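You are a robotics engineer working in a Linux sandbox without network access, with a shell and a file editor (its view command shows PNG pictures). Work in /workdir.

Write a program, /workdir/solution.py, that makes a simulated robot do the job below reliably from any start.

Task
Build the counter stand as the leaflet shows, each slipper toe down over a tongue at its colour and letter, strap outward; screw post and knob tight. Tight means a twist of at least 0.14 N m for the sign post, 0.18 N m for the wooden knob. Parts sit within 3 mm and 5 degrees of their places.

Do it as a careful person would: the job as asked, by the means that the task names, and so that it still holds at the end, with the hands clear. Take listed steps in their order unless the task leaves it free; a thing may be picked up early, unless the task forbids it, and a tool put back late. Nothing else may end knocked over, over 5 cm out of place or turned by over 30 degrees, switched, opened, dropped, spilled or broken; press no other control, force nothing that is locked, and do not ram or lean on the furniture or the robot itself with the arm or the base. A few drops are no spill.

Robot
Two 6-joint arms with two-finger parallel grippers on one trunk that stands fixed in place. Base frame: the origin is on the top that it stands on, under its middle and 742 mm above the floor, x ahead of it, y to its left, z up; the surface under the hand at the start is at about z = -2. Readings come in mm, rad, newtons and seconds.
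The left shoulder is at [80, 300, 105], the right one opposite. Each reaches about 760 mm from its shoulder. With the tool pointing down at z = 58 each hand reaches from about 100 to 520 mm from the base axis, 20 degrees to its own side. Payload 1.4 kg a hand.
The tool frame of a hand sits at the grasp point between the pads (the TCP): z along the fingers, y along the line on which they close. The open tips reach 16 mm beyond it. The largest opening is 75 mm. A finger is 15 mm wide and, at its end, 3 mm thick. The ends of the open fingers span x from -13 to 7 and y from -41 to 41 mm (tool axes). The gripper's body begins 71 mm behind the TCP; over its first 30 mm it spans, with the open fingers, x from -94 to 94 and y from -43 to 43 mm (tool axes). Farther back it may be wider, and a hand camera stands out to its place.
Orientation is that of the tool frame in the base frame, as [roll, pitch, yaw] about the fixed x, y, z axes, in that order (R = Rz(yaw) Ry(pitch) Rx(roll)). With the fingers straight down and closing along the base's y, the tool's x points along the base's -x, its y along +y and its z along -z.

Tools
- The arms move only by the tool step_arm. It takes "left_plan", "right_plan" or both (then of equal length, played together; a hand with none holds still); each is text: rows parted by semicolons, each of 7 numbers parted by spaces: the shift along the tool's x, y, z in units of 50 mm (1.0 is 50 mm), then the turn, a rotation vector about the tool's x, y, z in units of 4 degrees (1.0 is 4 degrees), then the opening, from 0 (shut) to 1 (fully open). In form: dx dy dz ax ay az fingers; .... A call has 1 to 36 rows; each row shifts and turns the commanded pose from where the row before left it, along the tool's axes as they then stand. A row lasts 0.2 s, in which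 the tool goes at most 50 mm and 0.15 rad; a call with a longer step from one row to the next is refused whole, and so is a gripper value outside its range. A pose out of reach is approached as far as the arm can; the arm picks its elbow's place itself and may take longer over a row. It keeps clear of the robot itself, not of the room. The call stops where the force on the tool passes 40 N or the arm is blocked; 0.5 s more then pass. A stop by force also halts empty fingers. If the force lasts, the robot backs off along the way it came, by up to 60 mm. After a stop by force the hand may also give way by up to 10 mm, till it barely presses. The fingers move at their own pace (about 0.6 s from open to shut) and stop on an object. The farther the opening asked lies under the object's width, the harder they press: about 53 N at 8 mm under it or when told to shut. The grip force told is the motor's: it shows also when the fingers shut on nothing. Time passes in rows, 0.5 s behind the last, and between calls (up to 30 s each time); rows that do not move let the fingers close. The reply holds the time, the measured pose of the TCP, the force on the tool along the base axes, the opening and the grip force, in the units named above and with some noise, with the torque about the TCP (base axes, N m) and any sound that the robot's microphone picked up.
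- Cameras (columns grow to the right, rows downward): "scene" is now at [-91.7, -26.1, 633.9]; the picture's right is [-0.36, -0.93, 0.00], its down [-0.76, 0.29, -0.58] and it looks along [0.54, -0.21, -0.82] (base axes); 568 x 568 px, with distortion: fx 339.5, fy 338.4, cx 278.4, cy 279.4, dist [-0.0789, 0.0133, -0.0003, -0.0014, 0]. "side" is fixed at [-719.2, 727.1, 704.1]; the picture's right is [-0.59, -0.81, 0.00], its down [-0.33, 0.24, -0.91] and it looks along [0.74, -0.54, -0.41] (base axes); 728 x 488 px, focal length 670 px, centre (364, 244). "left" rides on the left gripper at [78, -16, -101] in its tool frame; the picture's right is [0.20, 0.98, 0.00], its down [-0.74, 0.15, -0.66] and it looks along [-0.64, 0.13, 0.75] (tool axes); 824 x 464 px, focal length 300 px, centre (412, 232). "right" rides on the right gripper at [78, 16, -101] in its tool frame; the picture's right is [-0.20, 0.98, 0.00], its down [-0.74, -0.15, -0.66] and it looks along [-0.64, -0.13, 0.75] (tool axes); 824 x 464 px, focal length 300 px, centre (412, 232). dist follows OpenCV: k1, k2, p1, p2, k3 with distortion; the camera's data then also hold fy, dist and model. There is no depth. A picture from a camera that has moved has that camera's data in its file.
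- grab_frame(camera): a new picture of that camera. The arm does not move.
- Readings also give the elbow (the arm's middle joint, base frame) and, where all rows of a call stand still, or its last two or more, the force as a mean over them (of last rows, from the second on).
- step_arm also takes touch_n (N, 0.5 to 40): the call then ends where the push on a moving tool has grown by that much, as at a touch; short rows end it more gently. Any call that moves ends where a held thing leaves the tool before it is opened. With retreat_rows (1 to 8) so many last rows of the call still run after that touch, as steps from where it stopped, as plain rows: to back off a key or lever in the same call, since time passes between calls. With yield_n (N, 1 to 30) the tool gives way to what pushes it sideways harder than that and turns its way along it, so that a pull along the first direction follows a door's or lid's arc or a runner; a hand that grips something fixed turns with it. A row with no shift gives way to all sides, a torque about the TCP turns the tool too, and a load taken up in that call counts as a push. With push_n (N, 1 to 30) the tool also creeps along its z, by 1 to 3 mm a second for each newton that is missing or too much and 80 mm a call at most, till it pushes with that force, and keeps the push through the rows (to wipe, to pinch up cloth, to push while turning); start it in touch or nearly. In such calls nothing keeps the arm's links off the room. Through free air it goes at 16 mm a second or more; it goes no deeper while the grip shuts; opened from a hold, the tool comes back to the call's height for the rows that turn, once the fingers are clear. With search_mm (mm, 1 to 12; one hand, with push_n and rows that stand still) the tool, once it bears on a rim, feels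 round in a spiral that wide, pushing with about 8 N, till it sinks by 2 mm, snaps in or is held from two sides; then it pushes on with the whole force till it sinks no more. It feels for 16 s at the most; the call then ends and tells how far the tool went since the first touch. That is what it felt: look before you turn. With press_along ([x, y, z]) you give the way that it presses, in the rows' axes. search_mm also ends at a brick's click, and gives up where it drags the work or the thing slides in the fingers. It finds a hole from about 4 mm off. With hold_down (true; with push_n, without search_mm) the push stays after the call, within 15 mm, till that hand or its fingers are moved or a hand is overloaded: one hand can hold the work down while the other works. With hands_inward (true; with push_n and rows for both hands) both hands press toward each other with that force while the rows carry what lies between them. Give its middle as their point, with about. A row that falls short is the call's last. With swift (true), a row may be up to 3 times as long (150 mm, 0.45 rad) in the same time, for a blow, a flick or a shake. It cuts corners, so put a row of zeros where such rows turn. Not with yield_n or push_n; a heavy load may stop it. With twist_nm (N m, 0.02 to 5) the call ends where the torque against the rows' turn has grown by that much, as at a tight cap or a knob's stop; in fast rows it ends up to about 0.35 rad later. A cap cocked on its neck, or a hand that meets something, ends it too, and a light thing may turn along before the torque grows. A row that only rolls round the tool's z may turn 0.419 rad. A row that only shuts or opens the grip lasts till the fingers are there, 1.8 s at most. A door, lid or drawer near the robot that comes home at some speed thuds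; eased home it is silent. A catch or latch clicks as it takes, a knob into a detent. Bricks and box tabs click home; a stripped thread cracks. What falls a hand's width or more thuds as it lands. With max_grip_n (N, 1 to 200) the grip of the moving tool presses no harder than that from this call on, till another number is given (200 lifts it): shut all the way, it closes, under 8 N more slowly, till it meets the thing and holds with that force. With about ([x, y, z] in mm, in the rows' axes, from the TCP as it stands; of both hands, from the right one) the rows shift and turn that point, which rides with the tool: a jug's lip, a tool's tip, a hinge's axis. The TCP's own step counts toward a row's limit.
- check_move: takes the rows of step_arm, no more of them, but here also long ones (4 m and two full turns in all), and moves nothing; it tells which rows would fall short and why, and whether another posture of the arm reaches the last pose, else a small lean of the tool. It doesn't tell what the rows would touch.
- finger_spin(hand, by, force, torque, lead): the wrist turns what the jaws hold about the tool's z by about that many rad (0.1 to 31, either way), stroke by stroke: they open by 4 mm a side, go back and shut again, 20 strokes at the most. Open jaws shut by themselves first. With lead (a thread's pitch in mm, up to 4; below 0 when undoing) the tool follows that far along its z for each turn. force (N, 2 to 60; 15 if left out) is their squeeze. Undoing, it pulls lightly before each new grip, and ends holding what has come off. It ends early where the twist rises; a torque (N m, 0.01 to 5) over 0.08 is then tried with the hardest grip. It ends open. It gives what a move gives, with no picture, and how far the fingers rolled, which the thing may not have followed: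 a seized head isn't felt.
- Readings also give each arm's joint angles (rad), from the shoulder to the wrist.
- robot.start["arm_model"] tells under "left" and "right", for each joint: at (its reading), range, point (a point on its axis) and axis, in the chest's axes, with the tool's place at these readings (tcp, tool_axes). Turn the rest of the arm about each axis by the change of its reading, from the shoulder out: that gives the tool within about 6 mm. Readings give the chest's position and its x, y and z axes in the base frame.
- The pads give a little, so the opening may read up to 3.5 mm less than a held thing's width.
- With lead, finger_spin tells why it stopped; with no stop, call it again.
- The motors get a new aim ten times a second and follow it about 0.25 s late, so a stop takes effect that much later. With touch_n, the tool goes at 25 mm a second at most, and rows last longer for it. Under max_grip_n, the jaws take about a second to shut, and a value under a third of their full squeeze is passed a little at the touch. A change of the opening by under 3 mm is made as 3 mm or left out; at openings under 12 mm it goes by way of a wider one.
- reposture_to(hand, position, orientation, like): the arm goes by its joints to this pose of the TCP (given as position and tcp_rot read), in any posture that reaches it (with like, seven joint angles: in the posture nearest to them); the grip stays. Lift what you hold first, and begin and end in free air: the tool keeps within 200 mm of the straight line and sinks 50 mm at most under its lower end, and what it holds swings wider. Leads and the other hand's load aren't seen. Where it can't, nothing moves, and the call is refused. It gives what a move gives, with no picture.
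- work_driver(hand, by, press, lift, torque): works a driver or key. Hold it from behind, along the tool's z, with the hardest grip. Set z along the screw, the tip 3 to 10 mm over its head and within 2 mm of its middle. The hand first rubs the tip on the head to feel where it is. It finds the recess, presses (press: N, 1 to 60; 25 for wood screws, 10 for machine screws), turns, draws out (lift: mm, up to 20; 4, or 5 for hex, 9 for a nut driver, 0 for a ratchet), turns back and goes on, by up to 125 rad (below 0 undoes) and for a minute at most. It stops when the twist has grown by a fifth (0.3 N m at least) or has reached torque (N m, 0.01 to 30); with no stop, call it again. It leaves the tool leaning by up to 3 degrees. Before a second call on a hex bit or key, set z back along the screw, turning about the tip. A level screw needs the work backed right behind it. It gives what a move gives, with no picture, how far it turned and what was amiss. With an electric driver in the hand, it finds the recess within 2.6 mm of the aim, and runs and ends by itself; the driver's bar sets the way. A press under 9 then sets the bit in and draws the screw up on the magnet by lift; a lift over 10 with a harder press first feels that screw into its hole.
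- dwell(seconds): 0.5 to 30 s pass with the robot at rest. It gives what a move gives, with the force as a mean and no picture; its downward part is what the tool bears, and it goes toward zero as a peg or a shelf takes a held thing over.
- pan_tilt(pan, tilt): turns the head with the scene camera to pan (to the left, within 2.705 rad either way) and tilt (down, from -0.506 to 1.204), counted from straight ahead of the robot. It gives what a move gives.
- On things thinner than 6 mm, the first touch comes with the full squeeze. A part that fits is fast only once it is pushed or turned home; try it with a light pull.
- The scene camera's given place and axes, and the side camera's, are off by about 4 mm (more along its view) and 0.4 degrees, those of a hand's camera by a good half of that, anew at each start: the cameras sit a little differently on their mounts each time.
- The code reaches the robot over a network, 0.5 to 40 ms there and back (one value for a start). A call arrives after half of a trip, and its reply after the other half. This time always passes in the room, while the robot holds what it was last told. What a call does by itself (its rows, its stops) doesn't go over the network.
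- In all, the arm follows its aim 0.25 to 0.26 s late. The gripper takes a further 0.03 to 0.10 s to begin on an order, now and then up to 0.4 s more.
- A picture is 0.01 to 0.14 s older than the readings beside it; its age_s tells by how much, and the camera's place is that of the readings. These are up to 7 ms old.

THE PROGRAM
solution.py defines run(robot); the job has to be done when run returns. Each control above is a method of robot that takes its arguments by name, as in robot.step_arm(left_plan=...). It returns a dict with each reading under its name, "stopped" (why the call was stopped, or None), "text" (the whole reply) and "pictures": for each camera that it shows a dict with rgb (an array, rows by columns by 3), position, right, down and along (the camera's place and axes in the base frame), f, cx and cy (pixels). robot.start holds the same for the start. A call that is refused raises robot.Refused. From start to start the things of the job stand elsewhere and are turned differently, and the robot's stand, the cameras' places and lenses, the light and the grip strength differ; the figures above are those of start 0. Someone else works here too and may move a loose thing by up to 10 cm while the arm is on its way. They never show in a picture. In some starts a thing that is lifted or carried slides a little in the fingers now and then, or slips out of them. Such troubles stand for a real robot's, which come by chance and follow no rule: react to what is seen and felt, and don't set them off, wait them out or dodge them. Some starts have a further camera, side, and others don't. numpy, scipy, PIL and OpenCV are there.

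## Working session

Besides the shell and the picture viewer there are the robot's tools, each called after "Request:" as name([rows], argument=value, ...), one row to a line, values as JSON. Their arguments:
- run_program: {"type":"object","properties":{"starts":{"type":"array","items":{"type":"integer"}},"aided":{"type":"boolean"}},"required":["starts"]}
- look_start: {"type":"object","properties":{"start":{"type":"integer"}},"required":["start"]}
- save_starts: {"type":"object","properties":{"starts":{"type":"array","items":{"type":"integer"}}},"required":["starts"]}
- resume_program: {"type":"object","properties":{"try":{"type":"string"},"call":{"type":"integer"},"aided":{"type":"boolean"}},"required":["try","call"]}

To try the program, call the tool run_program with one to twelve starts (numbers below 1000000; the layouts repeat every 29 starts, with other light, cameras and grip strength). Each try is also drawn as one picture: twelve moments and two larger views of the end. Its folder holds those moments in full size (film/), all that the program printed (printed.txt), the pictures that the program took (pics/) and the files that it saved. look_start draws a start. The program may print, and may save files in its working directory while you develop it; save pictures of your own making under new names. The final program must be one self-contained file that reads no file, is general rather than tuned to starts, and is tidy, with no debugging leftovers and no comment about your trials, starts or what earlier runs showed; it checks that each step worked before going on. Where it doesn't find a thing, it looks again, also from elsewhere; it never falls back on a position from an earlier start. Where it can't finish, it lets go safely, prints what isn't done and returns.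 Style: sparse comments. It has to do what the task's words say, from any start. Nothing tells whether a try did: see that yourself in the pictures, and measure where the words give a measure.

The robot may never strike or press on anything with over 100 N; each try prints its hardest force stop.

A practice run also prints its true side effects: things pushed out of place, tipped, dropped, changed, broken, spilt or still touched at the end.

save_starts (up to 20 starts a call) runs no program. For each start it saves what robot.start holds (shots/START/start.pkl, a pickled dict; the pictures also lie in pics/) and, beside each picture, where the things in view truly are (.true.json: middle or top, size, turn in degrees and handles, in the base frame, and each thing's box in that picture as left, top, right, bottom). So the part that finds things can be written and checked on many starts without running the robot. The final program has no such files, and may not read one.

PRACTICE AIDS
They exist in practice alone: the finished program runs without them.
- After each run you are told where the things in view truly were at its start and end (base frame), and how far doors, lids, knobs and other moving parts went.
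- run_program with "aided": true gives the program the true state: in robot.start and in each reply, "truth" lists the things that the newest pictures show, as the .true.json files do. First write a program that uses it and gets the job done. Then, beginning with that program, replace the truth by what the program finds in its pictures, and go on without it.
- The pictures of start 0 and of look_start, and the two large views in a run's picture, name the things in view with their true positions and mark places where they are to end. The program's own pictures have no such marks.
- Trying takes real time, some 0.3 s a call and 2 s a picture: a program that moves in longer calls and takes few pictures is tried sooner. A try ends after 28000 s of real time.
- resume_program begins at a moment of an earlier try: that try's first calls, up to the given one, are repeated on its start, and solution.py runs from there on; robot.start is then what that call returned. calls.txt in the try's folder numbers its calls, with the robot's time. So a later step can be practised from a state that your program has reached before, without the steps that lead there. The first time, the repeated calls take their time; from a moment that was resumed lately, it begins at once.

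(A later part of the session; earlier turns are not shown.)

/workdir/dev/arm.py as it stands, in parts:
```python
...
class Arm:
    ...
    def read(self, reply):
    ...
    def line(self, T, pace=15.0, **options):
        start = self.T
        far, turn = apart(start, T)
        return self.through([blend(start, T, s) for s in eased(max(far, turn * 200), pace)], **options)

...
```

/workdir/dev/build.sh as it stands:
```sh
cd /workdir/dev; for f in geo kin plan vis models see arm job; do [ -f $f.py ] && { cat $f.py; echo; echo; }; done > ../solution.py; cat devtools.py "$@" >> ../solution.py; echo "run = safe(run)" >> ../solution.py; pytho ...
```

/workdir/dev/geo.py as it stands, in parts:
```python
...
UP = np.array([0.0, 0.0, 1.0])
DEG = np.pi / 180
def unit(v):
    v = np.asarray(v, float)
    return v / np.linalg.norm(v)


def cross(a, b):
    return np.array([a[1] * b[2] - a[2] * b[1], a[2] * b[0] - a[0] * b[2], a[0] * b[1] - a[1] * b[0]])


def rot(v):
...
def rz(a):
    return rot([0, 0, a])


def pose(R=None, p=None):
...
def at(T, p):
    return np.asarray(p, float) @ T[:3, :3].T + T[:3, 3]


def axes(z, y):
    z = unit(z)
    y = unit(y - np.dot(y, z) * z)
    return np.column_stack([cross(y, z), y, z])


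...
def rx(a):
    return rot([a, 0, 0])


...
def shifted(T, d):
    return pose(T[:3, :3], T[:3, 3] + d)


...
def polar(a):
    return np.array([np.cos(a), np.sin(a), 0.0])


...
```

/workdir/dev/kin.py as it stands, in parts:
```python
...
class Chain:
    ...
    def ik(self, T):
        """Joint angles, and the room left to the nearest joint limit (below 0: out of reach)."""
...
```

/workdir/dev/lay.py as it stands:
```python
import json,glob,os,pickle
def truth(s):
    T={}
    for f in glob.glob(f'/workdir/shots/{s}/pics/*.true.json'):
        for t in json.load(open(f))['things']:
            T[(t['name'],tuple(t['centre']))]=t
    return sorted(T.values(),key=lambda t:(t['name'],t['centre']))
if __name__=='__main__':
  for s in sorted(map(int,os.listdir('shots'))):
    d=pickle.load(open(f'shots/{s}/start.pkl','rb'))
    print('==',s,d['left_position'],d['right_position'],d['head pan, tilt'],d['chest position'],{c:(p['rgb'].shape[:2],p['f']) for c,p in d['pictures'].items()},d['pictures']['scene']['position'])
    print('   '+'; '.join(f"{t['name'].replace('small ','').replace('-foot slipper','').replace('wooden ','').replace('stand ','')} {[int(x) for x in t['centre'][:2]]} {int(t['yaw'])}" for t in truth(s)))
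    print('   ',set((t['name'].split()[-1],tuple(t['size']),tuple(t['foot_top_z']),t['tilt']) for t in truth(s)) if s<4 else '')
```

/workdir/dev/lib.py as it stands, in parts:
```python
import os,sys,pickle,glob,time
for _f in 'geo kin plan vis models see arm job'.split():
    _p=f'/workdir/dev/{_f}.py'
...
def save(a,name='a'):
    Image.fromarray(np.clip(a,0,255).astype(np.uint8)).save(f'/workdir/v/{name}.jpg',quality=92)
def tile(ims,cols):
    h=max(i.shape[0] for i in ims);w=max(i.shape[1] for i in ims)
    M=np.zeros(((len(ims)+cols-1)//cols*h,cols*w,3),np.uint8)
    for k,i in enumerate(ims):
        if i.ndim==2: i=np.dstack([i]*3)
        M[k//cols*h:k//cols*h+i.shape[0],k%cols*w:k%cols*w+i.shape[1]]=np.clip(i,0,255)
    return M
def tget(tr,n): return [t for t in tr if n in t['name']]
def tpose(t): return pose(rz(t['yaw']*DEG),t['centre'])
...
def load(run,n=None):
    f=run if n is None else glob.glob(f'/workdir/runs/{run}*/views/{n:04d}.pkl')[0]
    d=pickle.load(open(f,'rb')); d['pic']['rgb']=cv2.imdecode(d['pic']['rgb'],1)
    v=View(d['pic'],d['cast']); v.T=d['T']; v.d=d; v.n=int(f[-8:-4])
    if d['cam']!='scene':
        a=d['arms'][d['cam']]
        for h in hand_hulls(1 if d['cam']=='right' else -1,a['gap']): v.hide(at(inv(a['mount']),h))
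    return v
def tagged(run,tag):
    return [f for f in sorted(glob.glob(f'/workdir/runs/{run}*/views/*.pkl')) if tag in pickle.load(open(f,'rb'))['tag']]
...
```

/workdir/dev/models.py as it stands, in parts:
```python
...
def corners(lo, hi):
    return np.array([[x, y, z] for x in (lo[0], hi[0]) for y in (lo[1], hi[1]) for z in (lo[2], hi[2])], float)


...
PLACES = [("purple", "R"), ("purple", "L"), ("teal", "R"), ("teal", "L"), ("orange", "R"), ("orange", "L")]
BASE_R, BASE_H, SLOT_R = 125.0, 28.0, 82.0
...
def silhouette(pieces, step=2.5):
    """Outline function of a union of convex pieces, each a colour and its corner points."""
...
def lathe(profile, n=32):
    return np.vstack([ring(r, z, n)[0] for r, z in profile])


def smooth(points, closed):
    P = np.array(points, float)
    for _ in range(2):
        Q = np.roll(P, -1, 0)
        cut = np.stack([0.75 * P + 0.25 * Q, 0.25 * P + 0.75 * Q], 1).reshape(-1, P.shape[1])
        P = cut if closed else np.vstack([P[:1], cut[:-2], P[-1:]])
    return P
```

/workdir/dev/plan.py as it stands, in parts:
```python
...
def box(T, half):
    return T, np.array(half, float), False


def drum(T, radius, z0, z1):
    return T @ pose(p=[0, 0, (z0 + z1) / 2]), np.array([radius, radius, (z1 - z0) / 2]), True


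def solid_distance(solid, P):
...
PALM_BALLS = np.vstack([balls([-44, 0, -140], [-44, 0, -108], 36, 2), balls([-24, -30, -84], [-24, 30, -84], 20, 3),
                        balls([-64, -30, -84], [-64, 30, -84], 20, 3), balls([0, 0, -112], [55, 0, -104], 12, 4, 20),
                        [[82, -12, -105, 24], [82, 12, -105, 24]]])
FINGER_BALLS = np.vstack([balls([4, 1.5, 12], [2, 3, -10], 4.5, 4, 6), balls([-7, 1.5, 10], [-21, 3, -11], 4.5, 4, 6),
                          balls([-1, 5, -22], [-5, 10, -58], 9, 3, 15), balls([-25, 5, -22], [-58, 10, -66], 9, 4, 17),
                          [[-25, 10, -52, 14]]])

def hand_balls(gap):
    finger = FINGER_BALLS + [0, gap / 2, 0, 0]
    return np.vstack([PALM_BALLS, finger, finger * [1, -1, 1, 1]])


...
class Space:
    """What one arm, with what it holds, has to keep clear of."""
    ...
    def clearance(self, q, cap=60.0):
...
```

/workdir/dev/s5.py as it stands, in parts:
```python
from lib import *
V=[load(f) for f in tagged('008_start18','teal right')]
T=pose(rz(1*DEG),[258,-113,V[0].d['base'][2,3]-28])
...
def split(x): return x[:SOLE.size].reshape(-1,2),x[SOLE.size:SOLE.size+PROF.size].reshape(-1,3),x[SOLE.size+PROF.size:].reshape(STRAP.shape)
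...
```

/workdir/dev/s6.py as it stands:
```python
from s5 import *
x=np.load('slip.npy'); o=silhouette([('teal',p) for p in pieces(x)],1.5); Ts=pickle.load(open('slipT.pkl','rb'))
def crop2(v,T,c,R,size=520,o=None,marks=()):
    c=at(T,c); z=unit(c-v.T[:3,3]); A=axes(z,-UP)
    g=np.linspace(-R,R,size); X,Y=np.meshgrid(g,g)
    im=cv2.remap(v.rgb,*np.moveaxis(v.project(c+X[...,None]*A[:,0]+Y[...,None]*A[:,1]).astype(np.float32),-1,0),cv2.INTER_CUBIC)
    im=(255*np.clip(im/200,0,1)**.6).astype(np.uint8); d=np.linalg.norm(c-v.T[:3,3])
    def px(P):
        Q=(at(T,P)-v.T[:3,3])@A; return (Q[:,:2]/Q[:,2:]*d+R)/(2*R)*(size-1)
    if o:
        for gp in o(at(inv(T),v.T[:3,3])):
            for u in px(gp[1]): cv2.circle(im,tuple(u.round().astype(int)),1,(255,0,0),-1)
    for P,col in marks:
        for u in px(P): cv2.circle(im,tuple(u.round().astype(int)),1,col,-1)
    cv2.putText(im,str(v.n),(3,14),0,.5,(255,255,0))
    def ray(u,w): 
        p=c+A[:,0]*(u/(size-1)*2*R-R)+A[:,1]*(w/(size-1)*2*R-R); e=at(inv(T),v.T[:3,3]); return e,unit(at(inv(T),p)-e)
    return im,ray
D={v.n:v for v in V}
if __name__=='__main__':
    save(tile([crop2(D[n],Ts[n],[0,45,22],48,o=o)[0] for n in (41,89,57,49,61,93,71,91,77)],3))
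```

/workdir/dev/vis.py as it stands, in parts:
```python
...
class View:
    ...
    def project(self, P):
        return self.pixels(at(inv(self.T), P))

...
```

View /workdir/v/a.jpg

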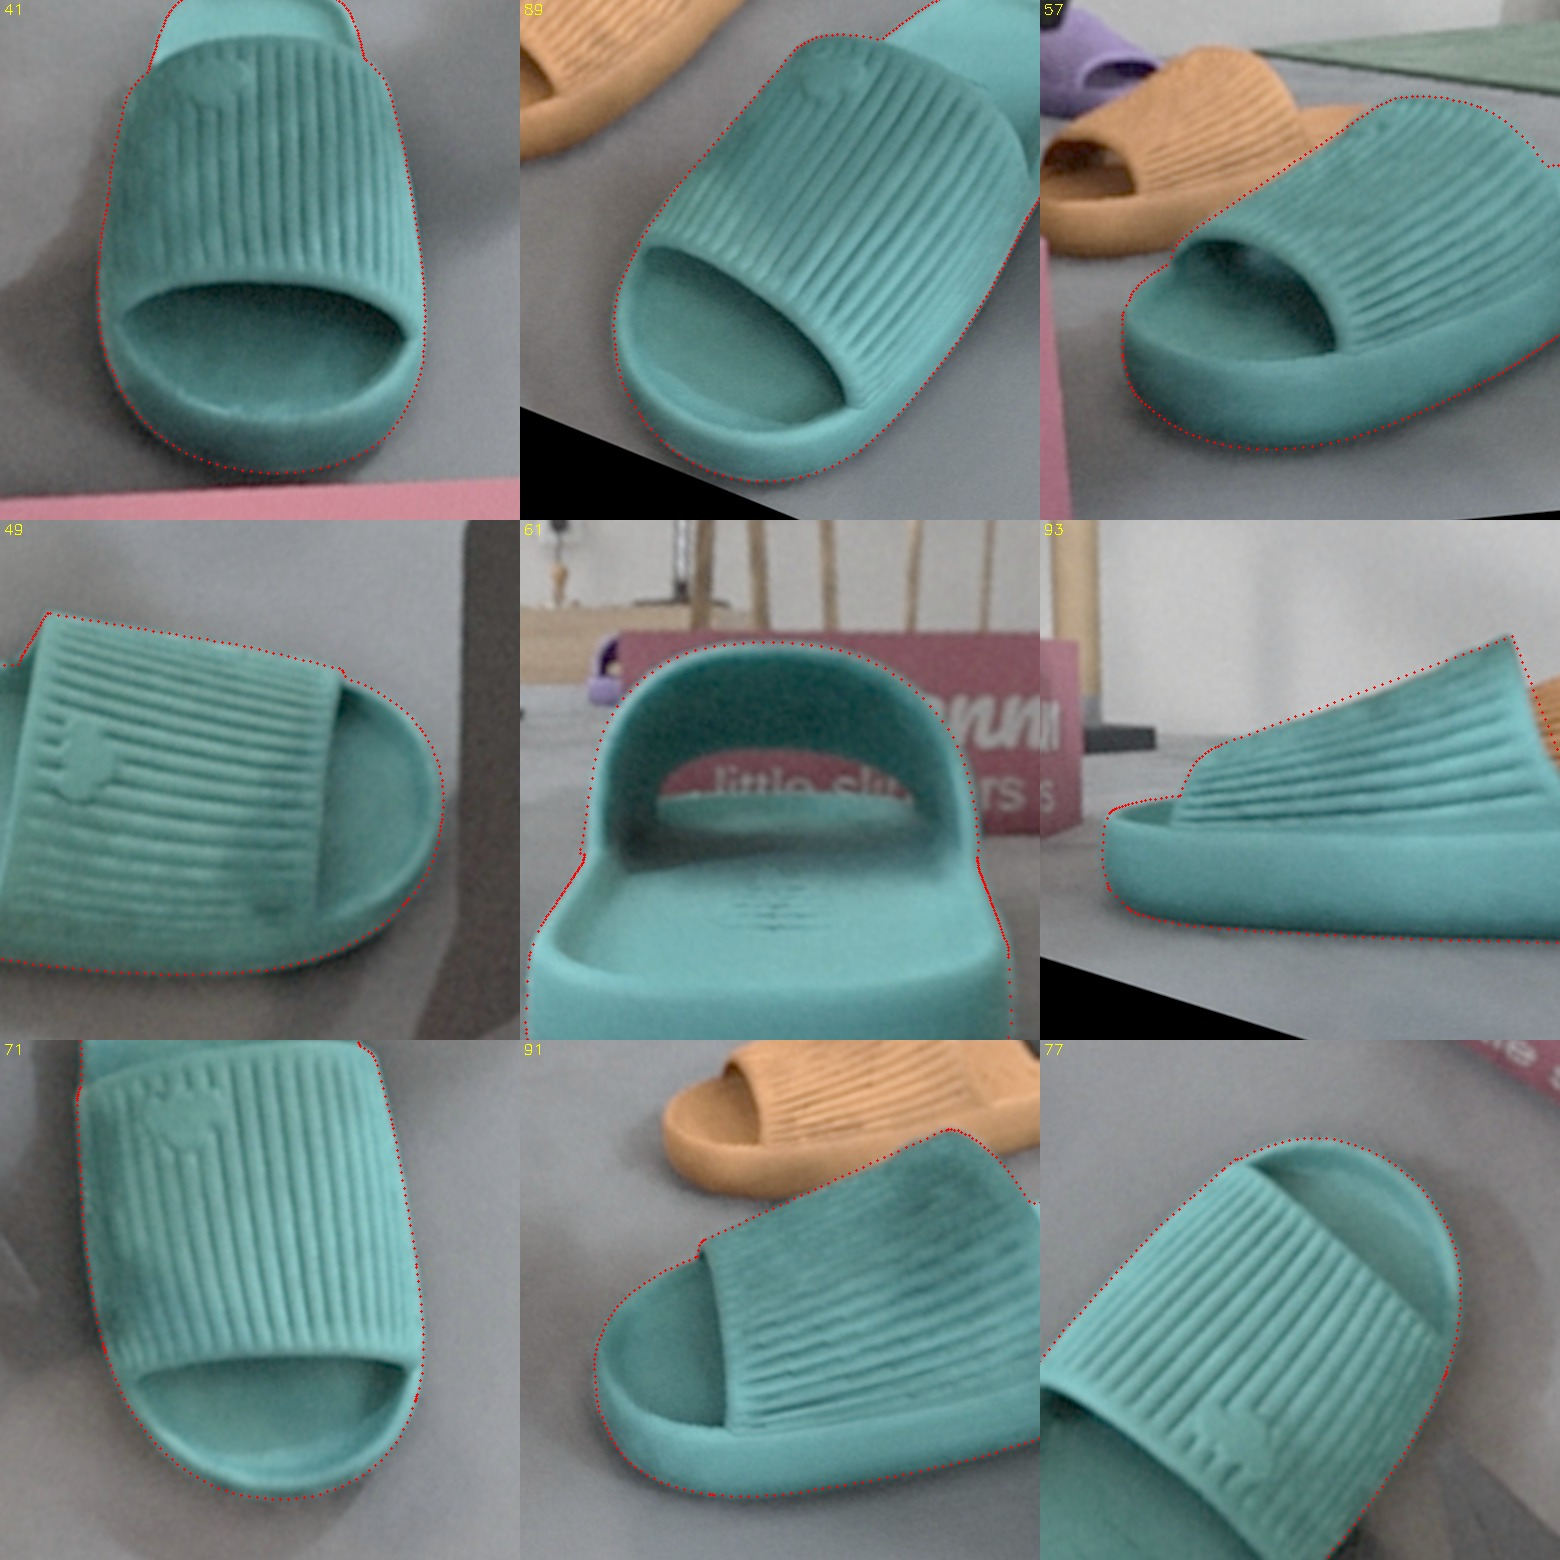

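```bash
cd /workdir/dev && cat > s7.py <<'E'
from s6 import *
def plane(e,d): 
    n=np.array([.1,1,.1]); return e+d*((59.5-e@n)/(d@n))
_,ray=crop2(D[61],Ts[61],[0,45,22],48)
print(np.array([plane(*ray(*p)) for p in [(137,300),(137,278),(150,250),(180,235),(220,229),(260,228),(300,231),(340,240),(375,258),(393,280),(395,305)]]).round(1).tolist())
e,d=ray(260,273); print('lip',e+d*(78-e[1])/d[1],'eye',e); e,d=ray(260,311); print('insole',e+d*(58-e[1])/d[1],e+d*(20-e[1])/d[1])
_,ray=crop2(D[41],Ts[41],[0,45,22],48)
print(np.array([plane(*ray(*p)) for p in [(122,325),(150,300),(200,285),(250,282),(300,284),(350,296),(385,313),(406,337)]]).round(1).tolist())
def ortho(v,c,W,z0,z1,S):
    z=c-v.T[:3,3]; u=unit(cross(z,UP)); X,Z=np.meshgrid(np.arange(-W,W,1/S),np.arange(z1,z0,-1/S))
    im=cv2.remap(v.rgb,*np.moveaxis(v.project(c+X[...,None]*u+Z[...,None]*UP).astype(np.float32),-1,0),cv2.INTER_CUBIC)
    im=(255*np.clip(im/220,0,1)**.7).astype(np.uint8)
    for k in range(int(np.ceil(z0/10))*10,int(z1),10): cv2.line(im,(0,int((z1-k)*S)),(8,int((z1-k)*S)),(255,0,0)); cv2.putText(im,str(k),(10,int((z1-k)*S)+4),0,.35,(255,0,0))
    for k in range(-20,21,10): cv2.line(im,(int((k+W)*S),0),(int((k+W)*S),8),(255,0,0))
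    cv2.putText(im,'%d e%d d%d'%(v.n,-np.arcsin(unit(z+UP*(z0+z1)/2)[2])/DEG,np.linalg.norm(z+UP*(z0+z1)/2)),(40,24),0,.45,(255,0,255))
    return im
ims=[]
for f in tagged('008_start18','knob'):
    v=load(f); t=tget(v.d['truth'],'knob')[0]; ims.append(ortho(v,np.r_[t['centre'][:2],v.d['base'][2,3]-28],24,-12,44,5))
ims=ims[:6]
for z0 in (-4,220):
  for f in tagged('007','post'):
    v=load(f); t=tget(v.d['truth'],'post')[0]
    if v.n!=82: ims.append(ortho(v,np.r_[t['centre'][:2],v.d['base'][2,3]-28],24,z0,z0+56,5))
for f in tagged('007','post'):
    v=load(f); t=tget(v.d['truth'],'post')[0]
    if v.n!=82: ims.append(ortho(v,np.r_[t['centre'][:2],v.d['base'][2,3]-28],24,170,226,5))
for n in (88,92,100):
    v=load('007',n); t=min(tget(v.d['truth'],'tongue'),key=lambda t:np.linalg.norm(t['centre']-v.T[:3,3])); ims.append(ortho(v,np.r_[t['centre'][:2],v.d['base'][2,3]-28],24,84,140,5))
save(tile(ims,6))
E
python3 s7.py
```

```text
[[-24.5, 60.8, 11.9], [-24.4, 60.3, 16.4], [-21.7, 59.5, 22.1], [-15.7, 58.6, 25.1], [-7.9, 57.6, 26.4], [-0.1, 56.8, 26.7], [7.6, 56.1, 26.2], [15.3, 55.5, 24.5], [22.1, 55.2, 21.1], [25.6, 55.3, 16.8], [26.1, 55.7, 11.9]]
lip [-0.39 78.   15.1 ] eye [   3.64 -196.25   51.54]
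insole [-0.09 58.   10.25] [ 0.47 20.   16.42]
[[24.9, 55.5, 15.3], [19.4, 55.4, 21.4], [10.4, 55.9, 25.4], [1.6, 56.7, 26.8], [-7.0, 57.5, 27.1], [-15.7, 58.5, 25.2], [-21.9, 59.5, 22.1], [-25.9, 60.4, 17.2]]
```

View /workdir/v/a.jpg

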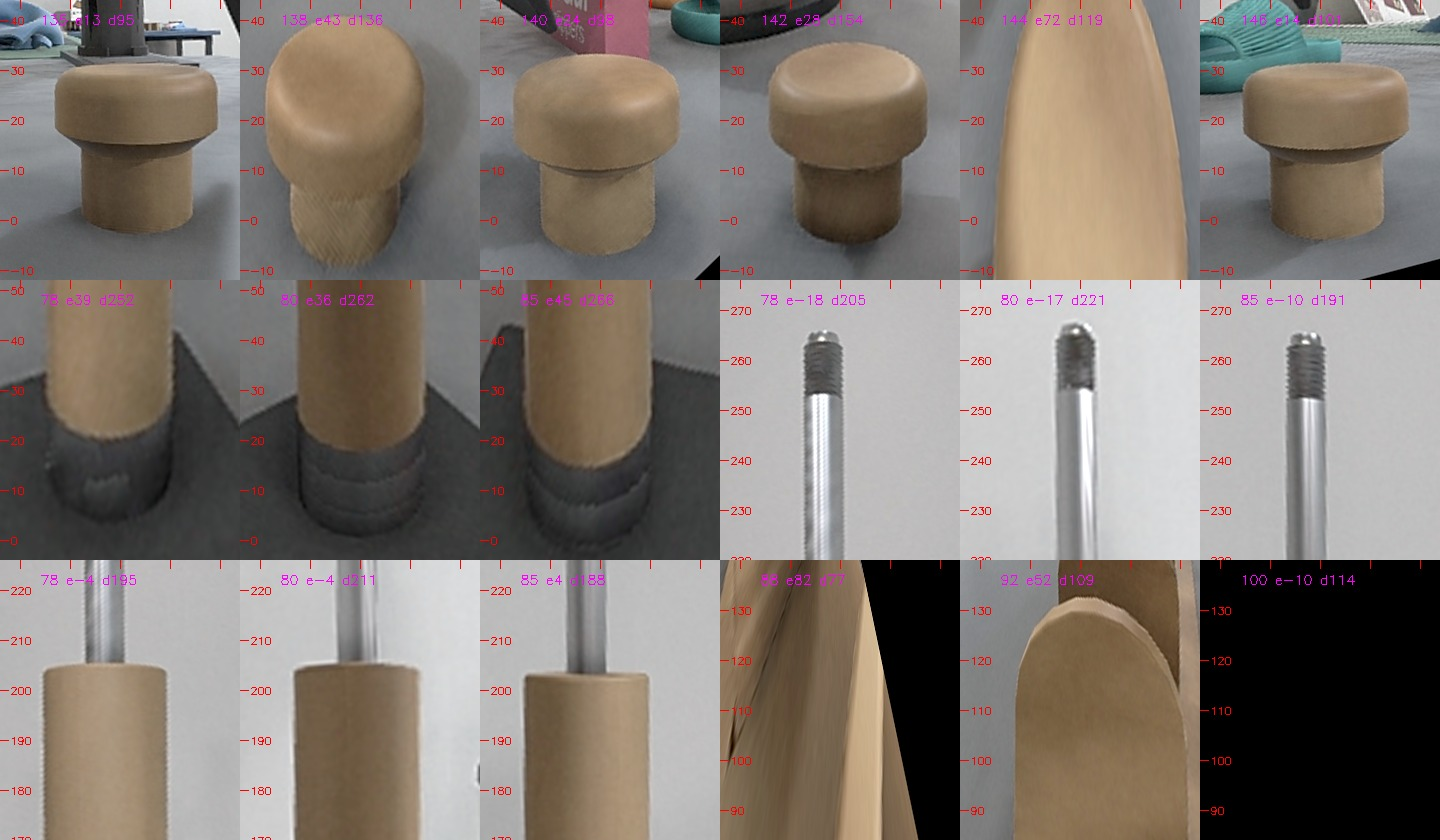

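```bash
cd /workdir/dev
cat > parts.py <<'E'
# The loose parts: looks, bulk, and the ways in which a hand can take them.

def fan(point, closing, first, angles, width, cost=0.0):
    """Grasps at one point, the hand swung round the line on which it closes, with its camera on either side."""
    closing = np.array(closing, float)
    return [(pose(axes(rot(closing * a * DEG) @ first, closing * s), point), width, cost) for a in angles for s in (1, -1)]


class Thing:
    lift = 40.0
    squeeze = 200

    def __init__(self, name, colour, pieces, bulk, cloud, grasps):
        self.name, self.colour, self.bulk, self.cloud = name, colour, bulk, cloud
        self.T = self.hand = self.grip = None
        self.shape(pieces)
        palms = [at(g[0], PALM_BALLS[:, :3]) for g in grasps]
        clear = np.min([(solid_distance(s, np.array(palms)) - PALM_BALLS[:, 3]).min(1) for s in bulk], 0) > 6
        self.grasps, self.widths, self.costs = (np.array(a)[clear] for a in zip(*grasps))

    def shape(self, pieces):
        self.pieces = pieces
        self.points = np.vstack([P for _, P in pieces])
        self.middle = (self.points.min(0) + self.points.max(0)) / 2
        self.outline = silhouette(pieces, min(2.5, np.ptp(self.points, axis=0).max() / 30))

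    def solids(self, T):
        return [(T @ S, half, round_) for S, half, round_ in self.bulk]

    def balls(self, T):
        return np.column_stack([at(T, self.cloud[:, :3]), self.cloud[:, 3]])

    @property
    def place(self):
        return self.hand.T @ self.grip if self.hand else self.T


class Tongue(Thing):
    def __init__(self, name):
        a = np.linspace(0, np.pi, 17)
        face = np.vstack([[[-18, 0], [18, 0]], np.column_stack([18 * np.cos(a), 104 + 18 * np.sin(a)])])
        P = np.array([[x, y, z] for x, z in face for y in (-2, 2)])
        swings, grasps = range(-130, 131, 10), []
        for flat, edge, cost in ((103, 93, 0), (72, 64, 0.4), (28, 24, 1)):
            grasps += fan([0, 0, flat], [0, 1, 0], -UP, swings, 4, cost) + fan([0, 0, edge], [1, 0, 0], -UP, swings, 36, cost)
        bulk = [box(pose(p=[0, 0, 52]), [18, 2, 52]), drum(pose(rx(90 * DEG), [0, 0, 104]), 18, -2, 2)]
        cloud = np.vstack([balls([x, 0, 7], [x, 0, 110], 11, 8) for x in (-10, 10)])
        super().__init__(name, "wood", [("wood", P)], bulk, cloud, grasps)


class Slipper(Thing):
    """Origin under the middle of the sole, y toward the toe; the figures are those of a right foot."""

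    SOLE = [[-10.2, -81.6], [10.9, -81.3], [22.9, -73.2], [28.2, -58.4], [28.7, -32.1], [30.5, -12.2], [32.9, 8.1],
            [33.6, 27.6], [31.8, 51.1], [24.4, 67.6], [12.6, 78.5], [-3.9, 82.4], [-20, 77.6], [-30.1, 64.2],
            [-32.6, 46.7], [-33.1, 23.7], [-31.2, 4.3], [-28.2, -14.7], [-27.2, -36.6], [-27.2, -60.7], [-21.8, -73.6]]
    FLANK = [[4.9, 0.1, 0.2], [1.7, 3.3, 3.6], [0.9, 8.7, 8.1], [1.3, 15.9, 14.4], [2.4, 18.5, 16.6]]
    ARCHES = [[[-28.8, -5.1, 17.1], [-29, 4.6, 23.8], [-26.5, 4.4, 36.7], [-15.9, 6.8, 46.6], [0.2, 7.1, 48.5],
               [15.5, 7.6, 45.8], [26.9, 5.1, 35.5], [30.3, 2.2, 24.8], [30, -6, 16.8]],
              [[-30.7, 14.2, 15], [-30.3, 14.5, 24.1], [-26.6, 13, 34.7], [0, 12, 40], [25.4, 13.1, 34.1],
               [31.1, 14.3, 24.4], [30.8, 14, 15]],
              [[-31.5, 40, 14.1], [-30.3, 40.2, 21.4], [-25.9, 40.5, 29.4], [-15.1, 40, 33.1], [22.2, 40.2, 28.2],
               [29.8, 40.9, 21.7], [31.1, 40.1, 14.4]],
              [[-27.2, 61.6, 14.9], [-28, 60, 20.2], [-21.4, 59.4, 26.2], [-12.4, 58.8, 28.3], [-2, 57.3, 29.4],
               [7.7, 56.1, 28.9], [18.2, 54.9, 26.4], [26.7, 54.8, 20.5], [25.6, 56.4, 15.5]]]

    def __init__(self, name, colour):
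        grasps = []
        for y, cost in ((-58, 0), (-36, 0.1), (-16, 0.3), (28, 0.8)):
            for a in range(0, 360, 10):
                z = rx(a * DEG) @ -UP
                grasps += fan([0.4, y, 10] - 9 * z * abs(z[2]), [1, 0, 0], -UP, [a], np.interp(y, [-58, -16, 28], [53, 57, 64]), cost)
        for a in range(-100, 101, 10):
            grasps += fan([0, -54, 9.2] - 16 * polar((90 + a) * DEG), UP, [0, 1, 0], [a], 18.4, 0.3)
        bulk = [box(pose(p=[0, -27, 9]), [28, 27, 9]), drum(pose(p=[0, -54, 0]), 27.5, 0, 18.5),
                drum(pose(p=[-1, 51, 0]), 30, 0, 17), box(pose(p=[0, 26, 12]), [32, 28, 12]),
                box(pose(rx(-21 * DEG), [0, 29, 28]), [25, 27, 11])]
        cloud = np.vstack([balls([x, -63, 9], [x, 62, 9], 17, 7) for x in (-13, 13)] + [[[0, 18, 22, 32], [0, 40, 14, 26]]])
        super().__init__(name, colour, self.model(colour, "R"), bulk, cloud, grasps)
        self.foot = None

    @classmethod
    def model(cls, colour, foot):
        edge = smooth(cls.SOLE, True)
        t = np.roll(edge, -1, 0) - np.roll(edge, 1, 0)
        inward = t[:, ::-1] * [-1, 1] / np.linalg.norm(t, axis=1, keepdims=True)
        sole = np.vstack([np.column_stack([edge + inward * d, np.interp(edge[:, 1], [-80, 80], z)]) for d, *z in cls.FLANK])
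        y = np.tile(edge[:, 1], len(cls.FLANK))
        strap = np.vstack([smooth(a, False) for a in cls.ARCHES])
        return [(colour, (P - [0.2, 0, 0]) * [1 if foot == "R" else -1, 1, 1]) for P in (sole[y < -4], sole[y > -16], strap)]


def round_grasps(heights, swings, width, turns=24):
    return [g for z, cost in heights for a in np.arange(turns) * 2 * np.pi / turns
            for g in fan([0, 0, z], polar(a), -UP, swings, width, cost)]


class Post(Thing):
    def __init__(self):
        pieces = [("wood", lathe([(12.5, 14), (12.5, 190)])), (None, lathe([(12.4, 0), (12.4, 13)], 12))]
        bulk = [drum(pose(), 12.5, 0, 190), drum(pose(), 4, 190, 251)]
        cloud = np.vstack([balls([0, 0, 8], [0, 0, 184], 15, 12), balls([0, 0, 203], [0, 0, 247], 7, 5)])
        super().__init__("post", "wood", pieces, bulk, cloud, round_grasps([(174, 0), (100, 1)], (45, 60, 75, 90), 25))


class Sign(Thing):
    def __init__(self):
        grasps = []
        for x in (-40, 0, 40):
            grasps += fan([x, 0, 34], [0, 1, 0], -UP, range(-180, 180, 10), 20, abs(x) / 200)
            grasps += fan([x, 0, 25], UP, [0, 1, 0], range(0, 360, 15), 50, 1)
        cloud = np.vstack([balls([-49, 0, z], [49, 0, z], 17, 6) for z in (12, 38)])
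        super().__init__("sign", "pink", [("pink", corners([-60, -10, 0], [60, 10, 50]))],
                         [box(pose(p=[0, 0, 25]), [60, 10, 25])], cloud, grasps)


class Knob(Thing):
    def __init__(self):
        head = lathe([(11, 14), (16, 18), (16, 25), (15, 27), (12.5, 28)])
        super().__init__("knob", "wood", [("wood", head), ("wood", lathe([(11, 0), (11, 15)]))], [drum(pose(), 16, 0, 28)],
                         np.array([[0, 0, 16, 20.0]]), round_grasps([(22, 0)], (0.1, 15, 30, 38, 45, 52, 60, 75, 90), 32))
E
sed -i 's/geo kin plan vis models see arm job/geo kin plan vis models parts see arm carry job/' lib.py build.sh
python3 - <<'E'
s=open('plan.py').read()
s=s.replace('''def hand_balls(gap):
    finger = FINGER_BALLS + [0, gap / 2, 0, 0]''','''def hand_balls(gap, trim=0.0):
    finger = FINGER_BALLS + [0, gap / 2, 0, -trim]''')
open('plan.py','w').write(s)
E
cat > f1.py <<'E'
from lib import *
from lay import truth
CH=[Chain('left'),Chain('right')]
for c in CH: c.lo=c.lo+.04; c.hi=c.hi-.04
far=(np.array([[0,0,5000.]]),np.array([1.]))
def feasible(c,th,T,up,solids,floor):
    W=T@th.grasps; back=W@pose(p=[0,0,-35]); hi=W.copy(); hi[:,2,3]+=up; mid=(W+hi)/2
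    q,room=c.ik(np.stack([W,back,mid,hi],1)); ok=room.min(1)>.03
    for w in np.unique(th.widths):
        i=np.flatnonzero(ok&(th.widths==w))
        if len(i): ok[i]=Space(c,hand_balls(min(w+10,75),7),solids,far,floor).clearance(q[i].reshape(-1,6),9).reshape(-1,4).min(1)>8
    return ok
for s in [*range(12),41,*range(13,29)]:
    tr=truth(s)
    if len(tr)<16: print(s,'only',len(tr)); 
    b=tget(tr,'base')[0]; fl=b['foot_top_z'][0]; B=shifted(tpose(b),[0,0,8])
    th={}
    for i,t in enumerate(tr):
        n=t['name']
        o=Tongue('t%d'%i) if 'tongue' in n else Slipper(n.split()[1]+n.split()[2][0].upper(),n.split()[1]) if 'slipper' in n else Post() if 'post' in n else Sign() if 'sign' in n else Knob() if 'knob' in n else None
        if o: o.T=shifted(tpose(t),[0,0,-t['size'][2]/2]); th[o.name]=o
    fixed=[drum(pose(),62,-20,130),drum(pose(p=[-45,0,0]),65,130,800),drum(B,125,-28,0)]
    def sol(o): return fixed+[x for p in th.values() if p is not o for x in p.solids(p.T)]
    def code(o,G,up):
        pk=[feasible(c,o,o.T,30,sol(o),fl) for c in CH]; pl=[np.any([feasible(c,o,g,up,sol(o),fl) for g in G],0) for c in CH]
        if o.name=='sign': pl=[p&(o.widths==20) for p in pl]
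        d=sum((a&b).sum() for a,b in zip(pk,pl))
        return (d,'%d'%d if d else 'NOPICK' if not np.any(pk) else 'NOPLACE' if not np.any(pl) else 'H' if (pk[0].any() and pl[1].any()) or (pk[1].any() and pl[0].any()) else 'HH',int(np.sum(pl)))
    out=[]; left=[o for o in th.values() if isinstance(o,Tongue)]
    slots=sorted(range(6),key=lambda k:-at(B,polar(k*60*DEG)*82)[0])
    for k in slots:
        if not left: break
        G=[B@pose(rz((k*60+a)*DEG),polar(k*60*DEG)*82-22*UP) for a in (90,-90)]
        o=min(left,key=lambda o:o.T[0,3]); c=code(o,G,45); out.append(c[1]); o.T=G[0]; left.remove(o)
    out.append('|')
    for k in (4,5,0,1,2,3):
        o=th.get(''.join(PLACES[k]))
        if not o: out.append('?'); continue
        G=B@pose(axes(polar(k*60*DEG),-UP),polar(k*60*DEG)*62+80.5*UP); c=code(o,[G],112); out.append(c[1]+'(%d)'%c[2]); o.T=G
    out.append('|')
    for n,z,up in (('post',8,20),('sign',190,68),('knob',246,12)):
        o=th.get(n)
        if not o: out.append('?'); continue
        G=[B@pose(rz(a*DEG),[0,0,z]) for a in range(0,360,30)]; out.append(code(o,G,up)[1])
        if n=='sign': out.append('/'+code(o,G[::6],up)[1])
        o.T=G[0]
    print(s,b['centre'][:2],' '.join(out),flush=True)
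E
time python3 f1.py
```

```text
0 [394.0, -194.0] 18 11 19 29 11 26 | H(58) H(15) H(3) NOPICK(0) H(5) 12(20) | 17 3 /H 17
1 [402.0, 194.0] 2 9 12 19 39 29 | 3(24) HH(1) HH(1) NOPICK(6) H(30) 5(31) | 32 5 /5 9
2 [406.0, -135.0] 16 10 36 27 23 31 | H(43) H(18) H(3) HH(1) H(5) 10(18) | 12 H /H 7
3 [366.0, -195.0] 7 17 27 22 27 16 | HH(11) H(7) 11(26) NOPICK(26) 2(9) H(3) | 17 5 /H 13
4 [360.0, -126.0] 12 27 30 10 28 13 | H(28) H(18) H(4) HH(2) H(6) 10(21) | 16 H /H 12
5 [519.0, 129.0] 4 20 5 18 11 29 | H(24) NOPLACE(0) NOPLACE(0) H(6) 10(26) H(30) | 29 H /H H
6 [376.0, 105.0] 8 12 21 24 22 15 | H(25) H(21) H(20) HH(1) H(6) HH(3) | 12 1 /H 8
7 [538.0, -187.0] 4 2 11 14 25 27 | 1(37) H(20) H(2) NOPLACE(0) H(3) 4(11) | 27 H /H H
8 [355.0, 122.0] 11 16 24 30 22 27 | H(24) H(23) H(21) HH(1) H(6) HH(5) | 24 1 /H 11
9 [400.0, 150.0] 15 23 26 28 7 16 | 3(25) NOPICK(5) HH(1) H(6) 7(40) H(24) | 15 3 /2 12
10 [551.0, -207.0] 4 8 10 14 22 12 | 1(24) NOPLACE(0) NOPLACE(0) NOPICK(8) H(21) H(19) | 18 H /HH H
11 [362.0, -169.0] 26 15 31 33 13 19 | H(22) H(11) H(3) NOPICK(1) H(5) 10(20) | 10 5 /H 14
41 [422.0, 163.0] 14 9 19 6 21 14 | H(25) NOPICK(48) H(5) NOPICK(0) H(5) HH(3) | 28 4 /H 16
13 [370.0, 180.0] 24 31 21 16 25 15 | H(23) H(41) H(20) NOPLACE(0) H(7) HH(3) | 29 NOPICK /NOPICK 12
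14 [369.0, -143.0] 20 16 26 51 13 27 | 3(22) H(3) H(3) NOPICK(6) H(26) 8(42) | 23 H /H 8
15 [522.0, 144.0] H 3 H 14 9 24 | H(6) 2(26) 6(19) NOPICK(2) NOPLACE(0) NOPLACE(0) | 27 1 /1 H
16 [390.0, -157.0] 4 20 29 24 26 15 | 1(33) H(17) H(3) HH(1) H(5) 10(18) | 20 3 /H 10
17 [360.0, 161.0] 4 9 18 19 21 21 | H(15) H(20) H(16) NOPLACE(0) H(6) HH(2) | 21 3 /H 10
18 [375.0, 205.0] 16 32 27 19 27 22 | H(24) H(49) H(13) NOPLACE(0) H(6) HH(3) | 12 2 /H 13
19 [408.0, 137.0] 9 14 23 19 27 21 | H(24) H(23) H(16) NOPICK(0) NOPICK(5) HH(3) | 23 4 /H 4
20 [279.0, -208.0] 27 28 18 21 9 17 | H(4) H(2) H(4) NOPICK(7) H(26) HH(1) | 28 NOPICK /NOPICK 1
21 [418.0, 173.0] 11 16 20 29 11 15 | 8(25) H(3) HH(1) H(6) 3(40) HH(17) | 7 1 /1 13
22 [303.0, 133.0] 4 5 15 20 18 25 | H(12) H(24) H(22) H(2) H(6) HH(4) | 30 H /H 12
23 [368.0, 265.0] 34 19 9 19 34 22 | H(10) HH(4) HH(6) H(22) H(35) H(17) | 23 H /H 8
24 [393.0, 236.0] 15 30 21 15 20 21 | H(23) H(51) H(17) NOPICK(0) H(6) HH(3) | 9 1 /H 19
25 [374.0, 160.0] 5 4 13 17 23 33 | H(23) H(15) H(15) NOPLACE(0) H(5) HH(3) | 40 1 /H 25
26 [344.0, -181.0] 15 27 30 13 25 10 | H(26) H(6) H(3) NOPICK(2) H(6) 10(16) | 24 3 /H 7
27 [287.0, 230.0] 21 40 28 14 19 13 | 11(22) H(9) HH(2) H(5) NOPLACE(0) NOPLACE(0) | 21 4 /4 1
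28 [366.0, 133.0] 12 19 21 13 30 17 | H(12) HH(6) HH(6) H(23) 6(24) HH(2) | 39 1 /H 2
real	0m44.376s
user	0m43.525s
sys	0m0.274s
```

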